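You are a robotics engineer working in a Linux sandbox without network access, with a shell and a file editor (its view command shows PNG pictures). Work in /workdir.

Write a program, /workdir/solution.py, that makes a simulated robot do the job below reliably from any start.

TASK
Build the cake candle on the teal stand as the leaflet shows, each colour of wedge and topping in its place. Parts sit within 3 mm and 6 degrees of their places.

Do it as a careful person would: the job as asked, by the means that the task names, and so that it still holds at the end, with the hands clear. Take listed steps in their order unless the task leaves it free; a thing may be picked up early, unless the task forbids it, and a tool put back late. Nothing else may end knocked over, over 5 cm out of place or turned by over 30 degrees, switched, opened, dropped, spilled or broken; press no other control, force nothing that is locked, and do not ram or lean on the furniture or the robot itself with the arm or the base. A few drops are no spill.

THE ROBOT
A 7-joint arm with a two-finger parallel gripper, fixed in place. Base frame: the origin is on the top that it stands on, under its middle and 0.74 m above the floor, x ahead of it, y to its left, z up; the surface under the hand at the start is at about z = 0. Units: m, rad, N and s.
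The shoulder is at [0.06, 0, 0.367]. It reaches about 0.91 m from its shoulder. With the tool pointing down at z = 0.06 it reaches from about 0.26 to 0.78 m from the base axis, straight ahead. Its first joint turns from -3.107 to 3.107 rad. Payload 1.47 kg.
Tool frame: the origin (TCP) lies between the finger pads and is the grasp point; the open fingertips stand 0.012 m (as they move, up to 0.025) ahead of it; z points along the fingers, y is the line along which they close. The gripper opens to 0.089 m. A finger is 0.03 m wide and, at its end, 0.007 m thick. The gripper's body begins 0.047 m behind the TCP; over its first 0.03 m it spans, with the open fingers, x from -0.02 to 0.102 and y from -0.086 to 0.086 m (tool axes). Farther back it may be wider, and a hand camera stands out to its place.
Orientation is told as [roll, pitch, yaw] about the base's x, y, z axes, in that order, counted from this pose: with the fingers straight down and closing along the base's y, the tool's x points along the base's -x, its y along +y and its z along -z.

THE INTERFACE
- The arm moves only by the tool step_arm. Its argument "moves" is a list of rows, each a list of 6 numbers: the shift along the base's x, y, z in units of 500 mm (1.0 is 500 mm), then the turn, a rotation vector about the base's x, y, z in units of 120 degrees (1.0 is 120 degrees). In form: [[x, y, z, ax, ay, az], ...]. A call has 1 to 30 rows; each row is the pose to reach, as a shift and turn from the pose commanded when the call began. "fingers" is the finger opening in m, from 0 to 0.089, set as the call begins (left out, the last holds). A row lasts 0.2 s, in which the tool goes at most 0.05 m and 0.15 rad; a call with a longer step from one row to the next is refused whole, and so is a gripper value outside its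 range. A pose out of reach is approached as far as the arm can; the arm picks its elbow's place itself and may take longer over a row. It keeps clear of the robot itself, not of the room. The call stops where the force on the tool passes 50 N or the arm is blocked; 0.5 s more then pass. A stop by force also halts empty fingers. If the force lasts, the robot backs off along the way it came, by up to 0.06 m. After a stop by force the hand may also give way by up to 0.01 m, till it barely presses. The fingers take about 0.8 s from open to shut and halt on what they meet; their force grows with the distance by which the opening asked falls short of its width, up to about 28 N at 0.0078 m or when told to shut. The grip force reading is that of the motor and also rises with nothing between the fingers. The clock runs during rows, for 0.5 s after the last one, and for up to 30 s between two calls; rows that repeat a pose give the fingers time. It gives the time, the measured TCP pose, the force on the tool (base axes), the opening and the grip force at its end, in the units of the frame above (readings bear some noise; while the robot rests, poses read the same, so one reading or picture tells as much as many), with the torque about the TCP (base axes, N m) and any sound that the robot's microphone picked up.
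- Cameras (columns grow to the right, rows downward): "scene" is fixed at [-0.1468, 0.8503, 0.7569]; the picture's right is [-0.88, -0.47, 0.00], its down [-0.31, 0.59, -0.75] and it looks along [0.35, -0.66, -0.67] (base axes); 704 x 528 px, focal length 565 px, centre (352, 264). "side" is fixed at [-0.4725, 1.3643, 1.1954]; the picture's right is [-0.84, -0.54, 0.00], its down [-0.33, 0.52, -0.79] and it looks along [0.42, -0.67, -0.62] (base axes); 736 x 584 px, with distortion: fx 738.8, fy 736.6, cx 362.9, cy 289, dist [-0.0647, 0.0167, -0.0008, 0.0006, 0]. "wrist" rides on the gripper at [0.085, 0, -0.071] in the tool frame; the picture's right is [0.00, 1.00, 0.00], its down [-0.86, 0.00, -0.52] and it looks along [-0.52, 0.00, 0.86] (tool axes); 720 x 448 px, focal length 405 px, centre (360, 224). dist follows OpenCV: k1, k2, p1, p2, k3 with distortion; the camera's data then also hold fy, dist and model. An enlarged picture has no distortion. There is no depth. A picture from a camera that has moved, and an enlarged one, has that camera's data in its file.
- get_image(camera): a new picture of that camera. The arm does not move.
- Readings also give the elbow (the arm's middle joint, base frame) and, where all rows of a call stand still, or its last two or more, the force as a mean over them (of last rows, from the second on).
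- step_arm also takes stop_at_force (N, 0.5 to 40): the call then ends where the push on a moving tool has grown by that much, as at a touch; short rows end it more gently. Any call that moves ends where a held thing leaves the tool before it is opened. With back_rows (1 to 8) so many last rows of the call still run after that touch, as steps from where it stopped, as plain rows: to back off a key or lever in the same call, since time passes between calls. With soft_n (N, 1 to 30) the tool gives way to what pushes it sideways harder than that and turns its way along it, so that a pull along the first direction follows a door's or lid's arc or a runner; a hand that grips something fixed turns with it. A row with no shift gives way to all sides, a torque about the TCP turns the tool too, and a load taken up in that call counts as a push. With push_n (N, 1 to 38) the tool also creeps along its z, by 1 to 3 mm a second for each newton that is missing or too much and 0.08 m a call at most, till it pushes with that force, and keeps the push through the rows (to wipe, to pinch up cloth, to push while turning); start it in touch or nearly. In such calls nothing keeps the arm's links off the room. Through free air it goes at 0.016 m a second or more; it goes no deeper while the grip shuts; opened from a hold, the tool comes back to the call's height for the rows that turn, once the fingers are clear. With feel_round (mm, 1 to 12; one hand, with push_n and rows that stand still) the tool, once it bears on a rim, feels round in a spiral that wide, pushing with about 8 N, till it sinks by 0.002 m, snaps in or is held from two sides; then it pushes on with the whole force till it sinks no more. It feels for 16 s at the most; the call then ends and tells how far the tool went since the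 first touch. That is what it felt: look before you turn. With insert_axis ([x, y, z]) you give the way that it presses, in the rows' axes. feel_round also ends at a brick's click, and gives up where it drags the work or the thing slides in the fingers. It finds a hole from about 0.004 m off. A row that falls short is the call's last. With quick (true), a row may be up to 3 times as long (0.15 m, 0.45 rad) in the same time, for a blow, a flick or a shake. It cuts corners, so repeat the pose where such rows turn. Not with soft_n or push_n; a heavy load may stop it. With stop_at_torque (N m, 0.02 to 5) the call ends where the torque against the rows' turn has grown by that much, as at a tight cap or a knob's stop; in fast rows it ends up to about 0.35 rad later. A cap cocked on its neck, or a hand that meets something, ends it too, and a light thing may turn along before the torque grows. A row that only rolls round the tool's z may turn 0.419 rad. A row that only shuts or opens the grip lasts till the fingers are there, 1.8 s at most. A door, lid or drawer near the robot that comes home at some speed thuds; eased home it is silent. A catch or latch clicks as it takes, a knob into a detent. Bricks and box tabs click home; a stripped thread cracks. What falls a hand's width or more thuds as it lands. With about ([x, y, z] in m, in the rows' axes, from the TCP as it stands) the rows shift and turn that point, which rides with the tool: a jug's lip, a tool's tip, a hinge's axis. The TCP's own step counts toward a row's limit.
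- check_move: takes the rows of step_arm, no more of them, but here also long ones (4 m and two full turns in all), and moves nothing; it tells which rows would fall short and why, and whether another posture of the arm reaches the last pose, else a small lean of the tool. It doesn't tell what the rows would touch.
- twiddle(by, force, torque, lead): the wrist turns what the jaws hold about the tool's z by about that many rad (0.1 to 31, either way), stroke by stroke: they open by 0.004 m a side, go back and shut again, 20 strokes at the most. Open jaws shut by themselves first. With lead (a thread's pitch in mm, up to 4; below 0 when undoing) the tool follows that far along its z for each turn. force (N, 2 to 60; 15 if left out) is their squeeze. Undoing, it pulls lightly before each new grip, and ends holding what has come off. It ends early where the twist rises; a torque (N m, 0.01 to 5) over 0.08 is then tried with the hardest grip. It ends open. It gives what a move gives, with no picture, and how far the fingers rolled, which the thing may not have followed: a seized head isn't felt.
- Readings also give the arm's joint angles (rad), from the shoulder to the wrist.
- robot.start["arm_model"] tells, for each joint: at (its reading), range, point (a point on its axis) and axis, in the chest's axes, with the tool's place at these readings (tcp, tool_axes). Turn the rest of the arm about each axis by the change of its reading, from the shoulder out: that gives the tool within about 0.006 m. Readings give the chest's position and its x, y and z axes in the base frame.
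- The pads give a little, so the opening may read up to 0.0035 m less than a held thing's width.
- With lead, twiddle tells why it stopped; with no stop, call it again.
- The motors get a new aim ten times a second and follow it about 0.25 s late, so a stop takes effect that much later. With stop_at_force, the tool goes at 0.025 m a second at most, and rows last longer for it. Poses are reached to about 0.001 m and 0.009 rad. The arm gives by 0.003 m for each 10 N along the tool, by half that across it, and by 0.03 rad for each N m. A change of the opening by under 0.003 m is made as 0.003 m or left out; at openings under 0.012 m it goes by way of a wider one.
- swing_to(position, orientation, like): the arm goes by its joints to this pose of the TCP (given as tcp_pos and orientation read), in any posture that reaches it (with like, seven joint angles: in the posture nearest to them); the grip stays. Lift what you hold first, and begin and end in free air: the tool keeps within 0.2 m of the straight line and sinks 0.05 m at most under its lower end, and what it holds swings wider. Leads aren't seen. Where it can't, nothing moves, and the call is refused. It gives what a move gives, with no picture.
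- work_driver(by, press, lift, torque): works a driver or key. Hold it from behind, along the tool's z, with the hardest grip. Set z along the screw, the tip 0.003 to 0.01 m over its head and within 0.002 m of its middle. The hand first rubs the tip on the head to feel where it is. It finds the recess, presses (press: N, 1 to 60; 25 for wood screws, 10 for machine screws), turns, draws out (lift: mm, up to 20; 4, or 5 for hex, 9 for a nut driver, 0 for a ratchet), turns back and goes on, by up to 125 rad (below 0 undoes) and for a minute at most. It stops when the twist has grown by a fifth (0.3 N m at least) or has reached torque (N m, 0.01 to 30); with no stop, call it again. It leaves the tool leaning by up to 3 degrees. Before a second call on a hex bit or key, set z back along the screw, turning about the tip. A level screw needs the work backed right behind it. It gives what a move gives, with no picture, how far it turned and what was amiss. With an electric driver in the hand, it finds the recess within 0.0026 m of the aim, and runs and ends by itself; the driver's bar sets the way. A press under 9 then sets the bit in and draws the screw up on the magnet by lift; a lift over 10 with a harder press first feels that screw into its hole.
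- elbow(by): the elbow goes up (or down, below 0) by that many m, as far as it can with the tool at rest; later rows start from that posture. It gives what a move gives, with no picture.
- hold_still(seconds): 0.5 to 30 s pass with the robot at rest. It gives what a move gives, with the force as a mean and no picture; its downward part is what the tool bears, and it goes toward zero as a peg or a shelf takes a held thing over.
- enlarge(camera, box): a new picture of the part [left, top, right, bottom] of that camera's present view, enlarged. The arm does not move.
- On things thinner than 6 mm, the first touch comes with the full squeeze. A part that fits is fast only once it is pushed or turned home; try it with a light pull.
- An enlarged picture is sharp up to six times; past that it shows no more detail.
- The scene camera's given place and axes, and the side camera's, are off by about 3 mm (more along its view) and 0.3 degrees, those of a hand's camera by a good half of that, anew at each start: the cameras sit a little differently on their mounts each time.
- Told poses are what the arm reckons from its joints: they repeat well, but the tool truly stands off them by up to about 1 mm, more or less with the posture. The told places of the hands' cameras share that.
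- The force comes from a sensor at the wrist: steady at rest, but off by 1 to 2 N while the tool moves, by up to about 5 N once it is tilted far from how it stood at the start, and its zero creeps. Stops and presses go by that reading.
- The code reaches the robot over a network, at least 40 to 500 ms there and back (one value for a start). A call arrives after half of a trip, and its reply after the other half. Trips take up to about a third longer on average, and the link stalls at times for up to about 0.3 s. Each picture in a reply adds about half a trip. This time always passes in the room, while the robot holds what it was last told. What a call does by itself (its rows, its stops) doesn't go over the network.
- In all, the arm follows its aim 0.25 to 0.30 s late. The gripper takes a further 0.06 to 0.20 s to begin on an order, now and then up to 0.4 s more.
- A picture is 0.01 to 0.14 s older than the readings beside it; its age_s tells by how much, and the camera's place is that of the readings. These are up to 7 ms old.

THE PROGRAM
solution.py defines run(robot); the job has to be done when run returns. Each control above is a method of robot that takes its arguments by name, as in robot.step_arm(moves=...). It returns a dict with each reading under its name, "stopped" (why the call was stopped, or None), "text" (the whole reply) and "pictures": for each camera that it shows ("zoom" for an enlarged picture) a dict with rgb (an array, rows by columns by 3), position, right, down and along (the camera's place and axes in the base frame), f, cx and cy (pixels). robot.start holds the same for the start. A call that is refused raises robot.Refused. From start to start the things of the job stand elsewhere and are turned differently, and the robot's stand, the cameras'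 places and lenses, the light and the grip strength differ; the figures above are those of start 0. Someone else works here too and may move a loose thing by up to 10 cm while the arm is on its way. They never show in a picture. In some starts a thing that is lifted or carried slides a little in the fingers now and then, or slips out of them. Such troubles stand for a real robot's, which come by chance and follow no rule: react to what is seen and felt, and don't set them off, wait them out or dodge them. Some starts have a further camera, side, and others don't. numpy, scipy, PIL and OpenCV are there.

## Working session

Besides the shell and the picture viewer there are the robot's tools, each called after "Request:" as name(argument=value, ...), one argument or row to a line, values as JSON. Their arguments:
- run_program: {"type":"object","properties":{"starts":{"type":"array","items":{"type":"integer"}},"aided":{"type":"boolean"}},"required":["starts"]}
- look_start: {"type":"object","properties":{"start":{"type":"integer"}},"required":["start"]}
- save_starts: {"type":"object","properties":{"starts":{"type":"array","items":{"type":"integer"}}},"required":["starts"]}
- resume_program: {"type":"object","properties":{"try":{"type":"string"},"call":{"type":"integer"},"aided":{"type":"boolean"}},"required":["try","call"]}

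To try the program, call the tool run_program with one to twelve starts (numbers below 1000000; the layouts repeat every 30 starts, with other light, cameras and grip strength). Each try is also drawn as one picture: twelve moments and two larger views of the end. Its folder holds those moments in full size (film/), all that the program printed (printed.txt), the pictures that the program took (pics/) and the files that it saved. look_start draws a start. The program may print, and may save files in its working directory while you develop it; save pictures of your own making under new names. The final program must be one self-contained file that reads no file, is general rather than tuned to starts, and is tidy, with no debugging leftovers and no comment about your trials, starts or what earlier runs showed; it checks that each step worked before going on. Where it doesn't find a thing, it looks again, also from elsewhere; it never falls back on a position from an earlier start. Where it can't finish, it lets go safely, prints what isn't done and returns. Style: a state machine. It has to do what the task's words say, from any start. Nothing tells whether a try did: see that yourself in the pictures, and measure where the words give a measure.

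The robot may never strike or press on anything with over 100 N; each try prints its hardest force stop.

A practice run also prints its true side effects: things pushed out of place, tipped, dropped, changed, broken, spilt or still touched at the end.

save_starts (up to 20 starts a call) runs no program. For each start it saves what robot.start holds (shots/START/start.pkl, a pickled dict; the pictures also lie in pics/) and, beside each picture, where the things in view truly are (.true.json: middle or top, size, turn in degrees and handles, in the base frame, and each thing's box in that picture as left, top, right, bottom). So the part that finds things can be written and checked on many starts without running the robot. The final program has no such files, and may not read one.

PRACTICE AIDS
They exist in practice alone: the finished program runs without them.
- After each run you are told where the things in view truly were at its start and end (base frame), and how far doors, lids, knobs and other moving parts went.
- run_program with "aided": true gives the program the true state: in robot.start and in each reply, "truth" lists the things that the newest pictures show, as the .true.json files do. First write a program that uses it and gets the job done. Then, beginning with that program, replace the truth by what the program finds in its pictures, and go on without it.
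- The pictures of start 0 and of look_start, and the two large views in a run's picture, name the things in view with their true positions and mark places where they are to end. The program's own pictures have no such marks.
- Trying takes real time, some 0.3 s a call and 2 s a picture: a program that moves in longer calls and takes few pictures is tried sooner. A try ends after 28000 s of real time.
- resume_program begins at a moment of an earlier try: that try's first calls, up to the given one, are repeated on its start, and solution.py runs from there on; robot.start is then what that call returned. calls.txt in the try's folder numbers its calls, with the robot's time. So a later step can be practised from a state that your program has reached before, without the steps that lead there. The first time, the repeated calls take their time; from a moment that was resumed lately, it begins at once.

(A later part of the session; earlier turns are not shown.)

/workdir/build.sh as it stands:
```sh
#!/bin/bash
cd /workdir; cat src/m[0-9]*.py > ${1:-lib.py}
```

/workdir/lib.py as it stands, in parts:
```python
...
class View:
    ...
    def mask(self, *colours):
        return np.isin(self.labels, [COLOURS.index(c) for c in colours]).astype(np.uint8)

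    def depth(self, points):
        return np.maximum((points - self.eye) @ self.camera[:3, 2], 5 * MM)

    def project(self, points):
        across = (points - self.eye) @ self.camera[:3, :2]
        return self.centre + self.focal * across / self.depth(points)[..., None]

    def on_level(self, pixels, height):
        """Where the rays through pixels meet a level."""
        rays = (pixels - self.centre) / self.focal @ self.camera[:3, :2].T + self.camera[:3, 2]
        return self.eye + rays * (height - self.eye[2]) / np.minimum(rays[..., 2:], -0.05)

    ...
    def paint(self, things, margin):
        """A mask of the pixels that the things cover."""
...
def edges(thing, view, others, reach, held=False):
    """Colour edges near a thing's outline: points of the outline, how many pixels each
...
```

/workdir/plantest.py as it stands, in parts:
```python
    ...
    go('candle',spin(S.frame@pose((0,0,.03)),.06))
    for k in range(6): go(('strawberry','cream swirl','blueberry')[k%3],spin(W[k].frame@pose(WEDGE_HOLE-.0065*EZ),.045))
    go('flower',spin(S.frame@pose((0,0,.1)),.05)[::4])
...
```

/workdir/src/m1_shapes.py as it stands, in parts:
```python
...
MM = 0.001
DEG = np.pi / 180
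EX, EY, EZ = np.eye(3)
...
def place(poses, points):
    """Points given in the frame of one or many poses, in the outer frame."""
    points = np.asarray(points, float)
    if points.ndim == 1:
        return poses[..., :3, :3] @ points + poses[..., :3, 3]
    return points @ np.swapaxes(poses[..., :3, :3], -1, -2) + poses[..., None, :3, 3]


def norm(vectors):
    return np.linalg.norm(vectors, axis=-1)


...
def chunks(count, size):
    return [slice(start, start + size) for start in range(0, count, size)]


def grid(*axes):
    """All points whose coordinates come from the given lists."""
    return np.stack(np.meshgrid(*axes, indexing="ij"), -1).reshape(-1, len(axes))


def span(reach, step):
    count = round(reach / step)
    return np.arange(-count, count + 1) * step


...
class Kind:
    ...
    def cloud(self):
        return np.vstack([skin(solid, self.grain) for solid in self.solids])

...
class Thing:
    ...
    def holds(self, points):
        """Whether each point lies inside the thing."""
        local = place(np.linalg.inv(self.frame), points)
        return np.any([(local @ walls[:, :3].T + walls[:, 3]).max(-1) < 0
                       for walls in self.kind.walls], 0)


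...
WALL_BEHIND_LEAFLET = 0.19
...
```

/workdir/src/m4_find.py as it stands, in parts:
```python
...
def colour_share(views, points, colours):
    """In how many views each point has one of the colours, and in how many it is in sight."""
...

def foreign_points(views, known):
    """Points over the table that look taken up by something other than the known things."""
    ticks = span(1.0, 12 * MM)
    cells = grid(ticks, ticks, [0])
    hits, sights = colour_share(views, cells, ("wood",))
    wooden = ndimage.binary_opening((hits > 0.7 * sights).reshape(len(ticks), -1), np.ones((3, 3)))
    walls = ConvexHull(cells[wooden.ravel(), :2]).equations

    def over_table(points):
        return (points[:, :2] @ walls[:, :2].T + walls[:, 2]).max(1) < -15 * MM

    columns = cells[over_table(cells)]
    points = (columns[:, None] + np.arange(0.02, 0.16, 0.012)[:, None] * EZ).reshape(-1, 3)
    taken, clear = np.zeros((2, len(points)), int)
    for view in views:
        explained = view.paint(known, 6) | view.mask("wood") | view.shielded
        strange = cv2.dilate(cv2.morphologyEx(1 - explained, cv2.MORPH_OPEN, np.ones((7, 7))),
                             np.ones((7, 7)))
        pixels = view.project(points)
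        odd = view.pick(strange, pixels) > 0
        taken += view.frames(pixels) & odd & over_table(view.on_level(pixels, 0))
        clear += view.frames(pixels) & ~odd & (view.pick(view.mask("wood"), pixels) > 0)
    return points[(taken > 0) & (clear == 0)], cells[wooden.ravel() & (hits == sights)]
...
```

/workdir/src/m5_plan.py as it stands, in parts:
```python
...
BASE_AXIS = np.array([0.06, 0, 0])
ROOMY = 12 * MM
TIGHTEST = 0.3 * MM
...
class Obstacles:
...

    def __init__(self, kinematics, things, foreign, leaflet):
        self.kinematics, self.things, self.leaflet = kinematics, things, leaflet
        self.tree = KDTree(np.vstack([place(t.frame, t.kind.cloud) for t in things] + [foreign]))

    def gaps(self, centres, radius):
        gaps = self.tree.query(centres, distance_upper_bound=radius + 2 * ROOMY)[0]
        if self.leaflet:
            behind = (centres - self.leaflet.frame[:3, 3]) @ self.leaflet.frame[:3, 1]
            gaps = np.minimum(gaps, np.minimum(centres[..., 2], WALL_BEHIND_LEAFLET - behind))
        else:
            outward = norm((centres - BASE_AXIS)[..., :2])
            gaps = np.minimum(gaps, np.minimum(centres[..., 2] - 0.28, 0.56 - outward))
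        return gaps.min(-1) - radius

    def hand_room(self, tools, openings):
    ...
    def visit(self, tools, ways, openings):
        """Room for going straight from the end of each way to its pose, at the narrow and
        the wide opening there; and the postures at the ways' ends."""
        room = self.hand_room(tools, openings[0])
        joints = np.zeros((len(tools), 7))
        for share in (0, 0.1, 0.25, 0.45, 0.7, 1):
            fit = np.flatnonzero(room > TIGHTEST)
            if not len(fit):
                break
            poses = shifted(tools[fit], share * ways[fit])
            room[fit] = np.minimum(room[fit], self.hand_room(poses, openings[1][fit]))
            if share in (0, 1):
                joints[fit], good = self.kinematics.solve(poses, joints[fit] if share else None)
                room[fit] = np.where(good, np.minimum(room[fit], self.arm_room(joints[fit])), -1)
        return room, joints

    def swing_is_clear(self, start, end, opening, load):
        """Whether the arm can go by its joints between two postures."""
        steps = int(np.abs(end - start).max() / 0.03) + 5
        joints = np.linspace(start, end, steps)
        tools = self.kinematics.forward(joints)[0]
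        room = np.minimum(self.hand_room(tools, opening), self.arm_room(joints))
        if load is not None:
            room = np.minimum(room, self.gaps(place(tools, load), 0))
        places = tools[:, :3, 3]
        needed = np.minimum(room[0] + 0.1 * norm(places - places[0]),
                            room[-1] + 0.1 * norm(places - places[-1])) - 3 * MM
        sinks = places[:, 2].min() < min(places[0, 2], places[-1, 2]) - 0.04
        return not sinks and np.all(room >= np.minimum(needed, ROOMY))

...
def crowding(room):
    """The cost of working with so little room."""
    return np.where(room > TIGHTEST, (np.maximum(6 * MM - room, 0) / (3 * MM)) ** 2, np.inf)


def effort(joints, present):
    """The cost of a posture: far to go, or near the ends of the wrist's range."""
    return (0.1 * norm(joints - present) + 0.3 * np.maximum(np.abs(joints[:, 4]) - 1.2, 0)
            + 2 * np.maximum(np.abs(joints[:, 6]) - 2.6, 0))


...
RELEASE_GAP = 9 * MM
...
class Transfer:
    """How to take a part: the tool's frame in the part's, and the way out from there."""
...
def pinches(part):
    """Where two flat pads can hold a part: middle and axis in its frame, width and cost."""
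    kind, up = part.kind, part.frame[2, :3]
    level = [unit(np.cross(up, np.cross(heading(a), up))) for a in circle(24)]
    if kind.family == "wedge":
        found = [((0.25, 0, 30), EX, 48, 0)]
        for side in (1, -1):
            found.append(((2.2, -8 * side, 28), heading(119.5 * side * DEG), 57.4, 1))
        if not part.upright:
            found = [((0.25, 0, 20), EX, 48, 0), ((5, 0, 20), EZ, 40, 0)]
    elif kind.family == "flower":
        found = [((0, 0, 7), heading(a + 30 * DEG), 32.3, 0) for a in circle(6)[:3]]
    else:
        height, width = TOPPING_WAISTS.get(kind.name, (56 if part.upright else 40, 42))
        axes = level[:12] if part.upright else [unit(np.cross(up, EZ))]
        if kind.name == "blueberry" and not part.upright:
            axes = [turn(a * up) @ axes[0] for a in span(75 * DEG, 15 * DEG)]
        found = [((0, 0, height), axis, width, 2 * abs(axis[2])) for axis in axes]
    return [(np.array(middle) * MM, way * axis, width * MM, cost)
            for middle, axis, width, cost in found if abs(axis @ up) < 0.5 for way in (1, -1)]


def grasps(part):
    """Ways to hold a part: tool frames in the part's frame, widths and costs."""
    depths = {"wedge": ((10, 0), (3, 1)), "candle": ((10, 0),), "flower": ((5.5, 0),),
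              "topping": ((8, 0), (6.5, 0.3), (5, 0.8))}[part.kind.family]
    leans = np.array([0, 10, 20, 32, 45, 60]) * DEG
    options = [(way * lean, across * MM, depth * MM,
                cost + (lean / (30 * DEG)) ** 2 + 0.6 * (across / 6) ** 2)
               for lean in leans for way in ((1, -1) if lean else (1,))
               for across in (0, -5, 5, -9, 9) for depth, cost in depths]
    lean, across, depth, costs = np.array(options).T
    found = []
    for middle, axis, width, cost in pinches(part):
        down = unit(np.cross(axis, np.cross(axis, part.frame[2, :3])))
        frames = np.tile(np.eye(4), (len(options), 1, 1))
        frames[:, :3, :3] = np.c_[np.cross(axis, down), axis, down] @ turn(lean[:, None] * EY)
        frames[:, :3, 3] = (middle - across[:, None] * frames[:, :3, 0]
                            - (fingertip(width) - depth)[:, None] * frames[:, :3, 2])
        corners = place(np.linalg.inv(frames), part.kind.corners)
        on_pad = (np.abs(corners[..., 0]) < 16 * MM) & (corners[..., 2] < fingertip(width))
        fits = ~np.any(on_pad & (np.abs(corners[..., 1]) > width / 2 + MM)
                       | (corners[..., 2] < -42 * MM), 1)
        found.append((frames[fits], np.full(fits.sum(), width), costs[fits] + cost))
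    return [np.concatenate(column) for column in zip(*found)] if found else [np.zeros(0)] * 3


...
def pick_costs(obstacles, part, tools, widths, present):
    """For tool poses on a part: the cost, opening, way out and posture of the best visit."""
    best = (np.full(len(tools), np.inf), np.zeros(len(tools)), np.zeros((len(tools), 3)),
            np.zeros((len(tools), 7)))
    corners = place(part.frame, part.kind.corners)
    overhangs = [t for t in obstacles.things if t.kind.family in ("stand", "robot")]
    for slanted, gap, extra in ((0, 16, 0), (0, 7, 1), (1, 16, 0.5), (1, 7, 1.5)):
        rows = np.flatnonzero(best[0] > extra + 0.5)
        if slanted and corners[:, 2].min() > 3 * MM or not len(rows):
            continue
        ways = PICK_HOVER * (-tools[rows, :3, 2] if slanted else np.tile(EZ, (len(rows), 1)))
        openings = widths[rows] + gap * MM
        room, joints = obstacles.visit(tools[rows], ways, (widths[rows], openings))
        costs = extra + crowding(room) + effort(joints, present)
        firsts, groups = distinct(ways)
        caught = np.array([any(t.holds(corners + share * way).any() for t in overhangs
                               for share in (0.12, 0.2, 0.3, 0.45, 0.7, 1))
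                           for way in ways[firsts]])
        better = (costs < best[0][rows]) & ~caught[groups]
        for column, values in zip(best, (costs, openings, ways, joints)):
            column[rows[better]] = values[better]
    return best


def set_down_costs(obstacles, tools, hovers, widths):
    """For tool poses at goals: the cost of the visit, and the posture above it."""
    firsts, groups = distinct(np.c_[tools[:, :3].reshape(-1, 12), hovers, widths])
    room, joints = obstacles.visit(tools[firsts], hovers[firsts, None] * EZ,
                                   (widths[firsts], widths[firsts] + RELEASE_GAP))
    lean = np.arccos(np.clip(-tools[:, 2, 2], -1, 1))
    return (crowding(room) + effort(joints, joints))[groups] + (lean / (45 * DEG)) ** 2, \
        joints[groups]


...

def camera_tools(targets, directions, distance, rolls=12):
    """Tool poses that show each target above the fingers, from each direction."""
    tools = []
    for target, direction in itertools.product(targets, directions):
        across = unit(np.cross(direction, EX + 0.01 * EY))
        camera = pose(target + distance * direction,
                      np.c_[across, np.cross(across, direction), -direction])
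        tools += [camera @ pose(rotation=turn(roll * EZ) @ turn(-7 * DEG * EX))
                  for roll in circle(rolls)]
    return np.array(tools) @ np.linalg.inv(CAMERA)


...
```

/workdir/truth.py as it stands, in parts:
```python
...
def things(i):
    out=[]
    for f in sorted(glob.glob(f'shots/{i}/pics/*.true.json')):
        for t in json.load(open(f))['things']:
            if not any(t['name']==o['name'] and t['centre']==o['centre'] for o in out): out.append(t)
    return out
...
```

View /workdir/tmp/a.png

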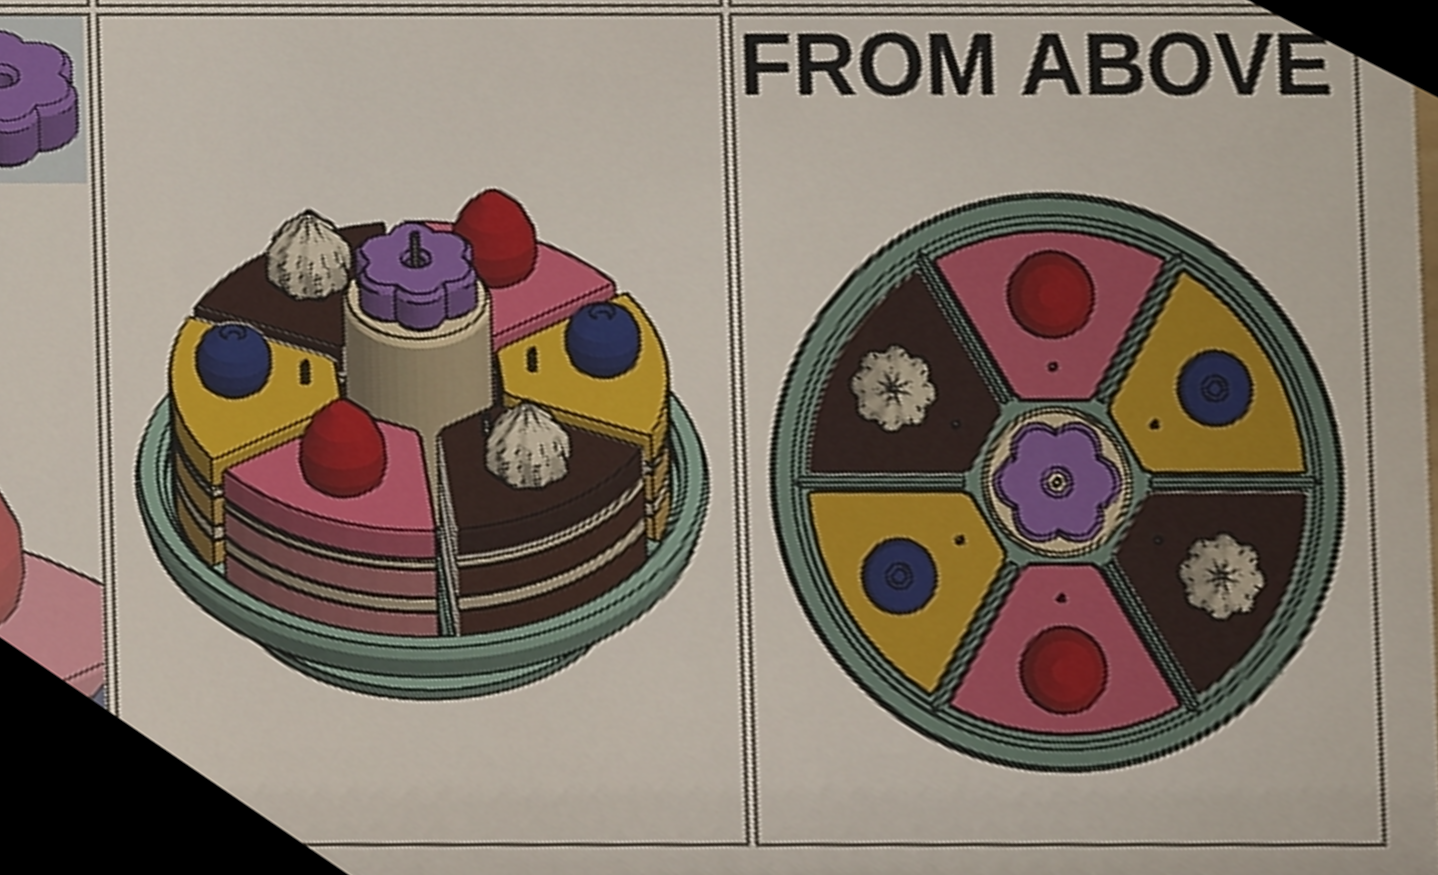

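```bash
cd /workdir
python3 - <<'EOF'
import re
p='src/m4_find.py'; s=open(p).read()
s=s[:s.index('def foreign_points')]
s='\n'.join(l for l in s.split('\n') if 'DEBUG' not in l)
s+='''class Clutter:
    """The table, and the space over it that looks taken up by things outside the kit."""

    STEP = 12 * MM

    def __init__(self):
        ticks = span(0.96, self.STEP)
        self.shape = (len(ticks), len(ticks))
        self.cells = grid(ticks, ticks, [0])
        self.points = self.cells[:, None] + np.arange(0.02, 0.17, self.STEP)[:, None] * EZ
        self.wooden = np.zeros(len(self.cells), bool)
        self.taken, self.clear = np.zeros((2, *self.points.shape[:2]), bool)
        self.edges = np.array([[0, 0, 1.0]])

    def over_table(self, points, margin):
        return (points[..., :2] @ self.edges[:, :2].T + self.edges[:, 2]).max(-1) < -margin

    def find_table(self, views):
        hits, sights = colour_share(views, self.cells, ("wood",))
        self.wooden |= hits > 0.7 * sights
        patches, count = ndimage.label(ndimage.binary_opening(self.wooden.reshape(self.shape),
                                                              np.ones((3, 3))))
        if count:
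            largest = patches.ravel() == np.bincount(patches.ravel())[1:].argmax() + 1
            self.edges = ConvexHull(self.cells[largest, :2]).equations

    def carve(self, view, low, tall):
        """Take in a view, given the known things that one can and can't see over."""
        screened = view.paint(tall, 6) | view.shielded
        strange = 1 - (view.paint(low, 5) | view.mask("wood") | screened)
        strange = cv2.dilate(cv2.morphologyEx(strange, cv2.MORPH_OPEN, np.ones((7, 7))),
                             np.ones((7, 7)))
        rows, levels = np.nonzero(~self.clear & self.over_table(self.cells, 0)[:, None])
        pixels = view.project(self.points[rows, levels])
        seen = view.frames(pixels) & (view.depth(self.points[rows, levels]) > 0.06)
        odd = view.pick(strange, pixels) > 0
        self.taken[rows, levels] |= seen & odd & self.over_table(view.on_level(pixels, 0), 0.015)
        self.clear[rows, levels] = seen & ~odd & (view.pick(screened, pixels) == 0)

    def foreign(self, things):
        """Points that fill the clutter, leaving out the space over known things."""
        filled = np.maximum.accumulate(self.taken & ~self.clear, 1) & ~self.clear
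        points = self.points[filled & self.over_table(self.cells, 0.015)[:, None]]
        for thing in things:
            sides = ConvexHull(place(thing.frame, thing.kind.corners)[:, :2]).equations
            points = points[(points[:, :2] @ sides[:, :2].T + sides[:, 2]).max(1) > 15 * MM]
        return points
'''
open(p,'w').write(s)

p='src/m5_plan.py'; s=open(p).read()
s=s.replace('''    def __init__(self, kinematics, things, foreign, leaflet):
        self.kinematics, self.things, self.leaflet = kinematics, things, leaflet
''','''    def __init__(self, kinematics, things, foreign, leaflet, shunned=()):
        self.kinematics, self.things, self.leaflet = kinematics, things, leaflet
        self.shunned = shunned
''')
s=s.replace('''            gaps = np.minimum(gaps, np.minimum(centres[..., 2], WALL_BEHIND_LEAFLET - behind))
        else:
            outward = norm((centres - BASE_AXIS)[..., :2])
            gaps = np.minimum(gaps, np.minimum(centres[..., 2] - 0.28, 0.56 - outward))
''','''            over_table = centres[..., 2] + np.clip(centres[..., 2] - radius - MM, -MM, 3 * MM)
            gaps = np.minimum(gaps, np.minimum(over_table, WALL_BEHIND_LEAFLET - behind))
        else:
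            outward = norm((centres - BASE_AXIS)[..., :2])
            gaps = np.minimum(gaps, np.minimum(centres[..., 2] - 0.28, 0.53 - outward))
''')
s=s.replace('''        joints = np.zeros((len(tools), 7))
        for share in (0, 0.1''','''        for tool in self.shunned:
            room[(norm(tools[:, :3, 3] - tool[:3, 3]) < 20 * MM)
                 & (np.sum(tools[:, :3, :3] * tool[:3, :3], (1, 2)) > 2.9)] = -1
        joints = np.zeros((len(tools), 7))
        for share in (0, 0.1''')
s=s.replace('''        found = [((0.25, 0, 30), EX, 48, 0)]
''','''        found = [((0.25, 0, 30), EX, 48, 0), ((0.25, 0, 35.5), EX, 48, 0.7)]
''')
s=s.replace("(56 if part.upright else 40, 42)","(60 if part.upright else 40, 42)")
s=s.replace('''    depths = {"wedge": ((10, 0), (3, 1)), "candle": ((10, 0),), "flower": ((5.5, 0),),
              "topping": ((8, 0), (6.5, 0.3), (5, 0.8))}[part.kind.family]
''','''    depths = {"wedge": ((10, 0), (4.5, 0.6)), "candle": ((10, 0),), "flower": ((4, 0),),
              "topping": ((7.5, 0), (6, 0.2), (4.5, 0.9))}[part.kind.family]
''')
s=s.replace("for across in (0, -5, 5, -9, 9)","for across in (0, -5, 5, -10, 10)")
a=s.index('def set_down_costs'); b=s.index('def camera_tools')
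s=s[:a]+'''def set_down_costs(obstacles, tools, hovers, widths, known):
    """The cost of visiting tool poses at goals; `known` keeps the ones worked out so far."""
    keys = [row.tobytes() for row in np.round(
        np.c_[tools[:, :3].reshape(-1, 12), hovers, widths], 4) + 0.0]
    rows = np.array(list({key: k for k, key in enumerate(keys) if key not in known}.values()))
    if len(rows):
        room, joints = obstacles.visit(tools[rows], hovers[rows, None] * EZ,
                                       (widths[rows], widths[rows] + RELEASE_GAP))
        known.update(zip([keys[k] for k in rows], crowding(room) + effort(joints, joints)))
    return np.array([known[key] for key in keys])


def plan_transfer(obstacles, part, goals, present):
    """The cheapest way to take a part and set it down at one of the goals, or None."""
    frames, widths, costs = grasps(part)
    if not len(frames) or not goals:
        return None
    goal_frames = np.array([goal.frame for goal in goals])
    goal_costs, hovers = np.array([(goal.cost, goal.hover) for goal in goals]).T
    leans = np.arccos(np.clip(-frames[:, :3, 2] @ goal_frames[:, 2, :3].T, -1, 1))
    floors = np.where(leans < 88 * DEG, costs[:, None] + goal_costs + (leans / (45 * DEG)) ** 2,
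                      np.inf)
    order = np.argsort(floors.min(1), kind="stable")[:np.isfinite(floors.min(1)).sum()]
    best, least, known = None, np.inf, {}
    for rows in (order[chunk] for chunk in chunks(len(order), 120)):
        if 1.5 * floors[rows[0]].min() + 0.8 > least:
            break
        picks, openings, ways, joints = pick_costs(obstacles, part, part.frame @ frames[rows],
                                                   widths[rows], present)
        sums = floors[rows] + picks[:, None]
        pairs = np.argsort(sums, None)[:min(np.isfinite(sums).sum(), 3000)]
        for chunk in chunks(len(pairs), 300):
            pick, goal = np.unravel_index(pairs[chunk], sums.shape)
            if sums[pick[0], goal[0]] + 0.3 > least:
                break
            totals = sums[pick, goal] + set_down_costs(
                obstacles, goal_frames[goal] @ frames[rows[pick]], hovers[goal],
                widths[rows[pick]], known)
            k = totals.argmin()
            if totals[k] < least:
                least = totals[k]
                best = Transfer(frames[rows[pick[k]]], widths[rows[pick[k]]], openings[pick[k]],
                                ways[pick[k]], joints[pick[k]], goals[goal[k]], least)
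    return best


'''+s[b:]
open(p,'w').write(s)
EOF
sed -i 's/WEDGE_HOLE-.0065\*EZ/WEDGE_HOLE-.0089*EZ/' plantest.py
./build.sh && time python3 plantest.py 0 1 2 3 5 8 9 14 16 18 19
```

```text
0 pink wedge r0.57 t0: c0.4 pick9 place9 op16 way0 2.8s; brown wedge r0.44 t0: c2.2 pick20 place20 op16 way0 0.6s; pink wedge r0.53 t0: c1.9 pick9 place9 op16 way0 0.6s; brown wedge r0.27 t0: c4.9 pick20 place20 op16 way20 1.6s; yellow wedge r0.33 t0: c8.1 pick45 place45 op16 way0 2.7s; strawberry r0.29 t0: c2.2 pick9 place9 op16 way0 4.7s; cream swirl r0.49 t0: c4.3 pick9 place9 op16 way0 10.2s; blueberry r0.43 t0: c2.3 pick0 place0 op16 way0 3.2s; cream swirl r0.22 t0: c4.3 pick9 place9 op16 way10 11.0s; blueberry r0.21 t0: c3.3 pick20 place19 op16 way0 10.5s; flower r0.13 t0: c5.1 pick32 place32 op16 way0 0.8s
1 pink wedge r0.65 t0: c0.2 pick0 place0 op16 way0 1.3s; pink wedge r0.17 t0: None 2.3s; yellow wedge r0.37 t0: c8.3 pick32 place31 op16 way0 3.7s; candle r0.81 t0: c2.3 pick32 place32 op16 way0 0.9s; cream swirl r0.29 t0: c2.3 pick0 place0 op16 way0 2.9s; blueberry r0.45 t0: c1.5 pick0 place0 op16 way0 1.2s; strawberry r0.40 t121: None 0.3s; cream swirl r0.43 t128: None 0.3s
2 pink wedge r0.64 t0: c0.4 pick0 place0 op16 way0 1.3s; yellow wedge r0.78 t0: None 1.1s; brown wedge r0.70 t0: c1.6 pick0 place0 op16 way0 0.6s; yellow wedge r0.46 t0: c8.2 pick32 place31 op16 way0 2.8s; strawberry r0.50 t0: c0.9 pick0 place0 op16 way0 1.0s; cream swirl r0.73 t0: c3.9 pick10 place9 op16 way0 5.3s; cream swirl r0.22 t0: c4.4 pick10 place9 op16 way10 7.0s
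3 yellow wedge r0.74 t0: c1.5 pick9 place9 op16 way0 0.3s; yellow wedge r0.31 t0: c8.0 pick32 place31 op16 way0 2.3s; candle r0.81 t0: c2.2 pick32 place32 op16 way0 1.2s; strawberry r0.45 t121: None 0.1s; cream swirl r0.60 t0: c2.2 pick0 place0 op16 way0 1.7s; cream swirl r0.20 t0: c5.0 pick19 place20 op16 way0 5.6s
5 brown wedge r0.15 t0: c3.5 pick32 place32 op16 way0 0.3s; pink wedge r0.19 t0: c3.6 pick20 place20 op16 way0 0.4s; yellow wedge r0.29 t0: c8.1 pick32 place31 op16 way0 2.3s; strawberry r0.37 t121: None 0.2s; cream swirl r0.43 t128: None 0.1s; blueberry r0.26 t0: c2.4 pick9 place9 op16 way0 2.8s; cream swirl r0.27 t0: c2.7 pick0 place0 op16 way0 4.3s
8 brown wedge r0.21 t0: c2.6 pick10 place9 op16 way10 0.3s; yellow wedge r0.24 t0: c8.4 pick45 place45 op16 way0 1.3s; cream swirl r0.52 t0: c2.2 pick0 place0 op16 way0 1.7s; blueberry r0.14 t0: c5.4 pick32 place32 op16 way0 5.4s; cream swirl r0.46 t0: c2.2 pick0 place0 op16 way0 1.9s; blueberry r0.22 t0: c2.9 pick9 place9 op16 way10 3.6s; flower r0.22 t0: c2.8 pick10 place10 op16 way0 0.4s
9 brown wedge r0.25 t0: c1.9 pick9 place9 op16 way0 0.6s; pink wedge r0.51 t0: c4.3 pick32 place32 op16 way0 0.6s; yellow wedge r0.38 t0: c8.3 pick45 place45 op16 way0 3.2s; strawberry r0.13 t0: c5.2 pick32 place32 op16 way0 7.5s; cream swirl r0.34 t0: c2.2 pick0 place0 op16 way0 3.3s; blueberry r0.27 t0: c1.5 pick0 place0 op16 way0 2.7s; cream swirl r0.35 t0: c2.2 pick0 place0 op16 way0 4.0s; blueberry r0.30 t0: c1.0 pick0 place0 op16 way0 1.2s; flower r0.25 t0: c2.5 pick9 place9 op16 way0 1.0s
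14 yellow wedge r0.82 t0: c7.8 pick45 place45 op16 way0 1.0s; yellow wedge r0.28 t0: c8.1 pick45 place44 op16 way0 4.3s; strawberry r0.46 t121: None 0.1s; cream swirl r0.38 t0: c2.2 pick0 place0 op16 way0 1.8s; blueberry r0.56 t0: c2.3 pick9 place9 op16 way0 2.4s; cream swirl r0.20 t0: c5.0 pick20 place19 op16 way0 7.7s; flower r0.15 t0: c5.1 pick32 place31 op16 way0 0.6s
16 brown wedge r0.29 t0: c1.5 pick0 place0 op16 way0 0.4s; yellow wedge r0.35 t0: c8.3 pick32 place31 op16 way0 2.1s; cream swirl r0.21 t0: c5.0 pick20 place20 op16 way0 21.0s; blueberry r0.30 t127: None 0.8s; strawberry r0.43 t121: None 0.1s; cream swirl r0.45 t0: c2.2 pick0 place0 op16 way0 1.9s; flower r0.17 t0: c4.1 pick20 place20 op16 way20 0.7s
18 brown wedge r0.20 t0: c3.6 pick20 place20 op16 way0 1.4s; yellow wedge r0.84 t0: None 2.4s; cream swirl r0.38 t0: c2.2 pick0 place0 op16 way0 4.0s; blueberry r0.54 t82: None 2.1s; cream swirl r0.56 t0: c2.2 pick0 place0 op16 way0 3.0s
19 pink wedge r0.18 t0: c4.1 pick19 place20 op16 way20 0.4s; yellow wedge r0.40 t0: c8.0 pick32 place31 op16 way0 1.6s; candle r0.84 t0: c2.3 pick32 place32 op16 way0 0.8s; strawberry r0.34 t0: c2.3 pick0 place0 op16 way0 2.6s; cream swirl r0.59 t0: c2.2 pick0 place0 op16 way0 2.2s; strawberry r0.36 t121: None 0.2s; cream swirl r0.37 t0: c2.2 pick0 place0 op16 way0 1.5s; flower r0.21 t0: c2.8 pick9 place9 op16 way0 0.6s
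real	4m12.760s
user	4m12.207s
sys	0m0.243s
```

```bash
cd /workdir && python3 -m cProfile -s tottime plantest.py 0 | head -22 | cut -c1-150; nproc; free -m; df -h /workdir | tail -1
```

```text
0 pink wedge r0.57 t0: c0.4 pick9 place9 op16 way0 2.3s; brown wedge r0.44 t0: c2.2 pick20 place20 op16 way0 0.4s; pink wedge r0.53 t0: c1.9 pick9 pla
         6250708 function calls (6234552 primitive calls) in 54.471 seconds

   Ordered by: internal time

   ncalls  tottime  percall  cumtime  percall filename:lineno(function)
    13420   33.051    0.002   33.789    0.003 _kdtree.py:363(query)
    10813    2.119    0.000    3.716    0.000 lib.py:300(forward)
   263311    1.917    0.000    1.917    0.000 {method 'reduce' of 'numpy.ufunc' objects}
    32096    1.457    0.000    4.037    0.000 lib.py:190(holds)
     9856    1.412    0.000    1.569    0.000 _linalg.py:1689(svd)
      382    1.359    0.004    1.359    0.004 {method 'argsort' of 'numpy.ndarray' objects}
      616    1.104    0.002   10.383    0.017 lib.py:313(solve)
   108669    0.940    0.000    1.049    0.000 lib.py:53(place)
     9856    0.902    0.000    3.699    0.000 lib.py:31(turn_vector)
    13420    0.740    0.000   34.830    0.003 lib.py:930(gaps)
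    76127    0.725    0.000    0.725    0.000 lib.py:26(turn)
     2134    0.445    0.000   35.203    0.016 lib.py:941(hand_room)
     9856    0.430    0.000    0.594    0.000 _linalg.py:382(solve)
     9856    0.371    0.000    0.705    0.000 numeric.py:2373(isclose)
    11194    0.351    0.000    0.979    0.000 numeric.py:1556(cross)
     2134    0.310    0.000    0.341    0.000 lib.py:908(hand_balls)
2
               total        used        free      shared  buff/cache   available
Mem:            3984         319        3643          13         241        3665
Swap:              0           0           0
/dev/vda        252G  1.9G   80G   3% /
```

```bash
cd /workdir && python3 - <<'EOF'
p='src/m5_plan.py'; s=open(p).read()
s=s.replace('''        self.tree = KDTree(np.vstack([place(t.frame, t.kind.cloud) for t in things] + [foreign]))
''','''        self.tree = KDTree(np.vstack([place(t.frame, t.kind.cloud) for t in things] + [foreign]),
                           balanced_tree=False, compact_nodes=False)
''')
s=s.replace("distance_upper_bound=radius + 2 * ROOMY)","eps=0.02, distance_upper_bound=radius + ROOMY)")
s=s.replace('''        return gaps.min(-1) - radius
''','''        return np.minimum(gaps.min(-1) - radius, ROOMY)
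''')
s=s.replace("ROOMY = 12 * MM","ROOMY = 15 * MM")
s=s.replace("np.minimum(needed, ROOMY))","np.minimum(needed, 12 * MM))")
s=s.replace('''        caught = np.array([any(t.holds(corners + share * way).any() for t in overhangs
                               for share in (0.12, 0.2, 0.3, 0.45, 0.7, 1))
                           for way in ways[firsts]])
''','''        swept = corners + np.multiply.outer(ways[firsts], (0.12, 0.2, 0.3, 0.45, 0.7, 1)
                                            ).swapaxes(1, 2)[:, :, None]
        caught = np.any([t.holds(swept).any((1, 2)) for t in overhangs]
                        + [np.zeros(len(firsts), bool)], 0)
''')
s=s.replace('''    overhangs = [t for t in obstacles.things if t.kind.family in ("stand", "robot")]
''','''    overhangs = [t for t in obstacles.things if t.kind.family in ("stand", "robot")
                 and KDTree(t.kind.cloud[::5, :2]).query(
                     place(np.linalg.inv(t.frame), part.middle)[:2])[0] < 0.08]
''')
open(p,'w').write(s)
EOF
./build.sh; python3 -m cProfile -s tottime plantest.py 0 | head -14 | cut -c1-150
```

```text
0 pink wedge r0.57 t0: c0.4 pick9 place9 op16 way0 2.4s; brown wedge r0.44 t0: c2.2 pick20 place20 op16 way0 0.2s; pink wedge r0.53 t0: c1.9 pick9 pla
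         4690321 function calls (4674166 primitive calls) in 17.394 seconds

   Ordered by: internal time

   ncalls  tottime  percall  cumtime  percall filename:lineno(function)
    13558    4.393    0.000    4.693    0.000 _kdtree.py:363(query)
      382    1.575    0.004    1.575    0.004 {method 'argsort' of 'numpy.ndarray' objects}
    10813    1.490    0.000    2.612    0.000 lib.py:300(forward)
     9856    1.014    0.000    1.125    0.000 _linalg.py:1689(svd)
      616    0.741    0.001    7.210    0.012 lib.py:313(solve)
   104211    0.636    0.000    0.636    0.000 {method 'reduce' of 'numpy.ufunc' objects}
     9856    0.594    0.000    2.546    0.000 lib.py:31(turn_vector)
    76127    0.516    0.000    0.516    0.000 lib.py:26(turn)
```

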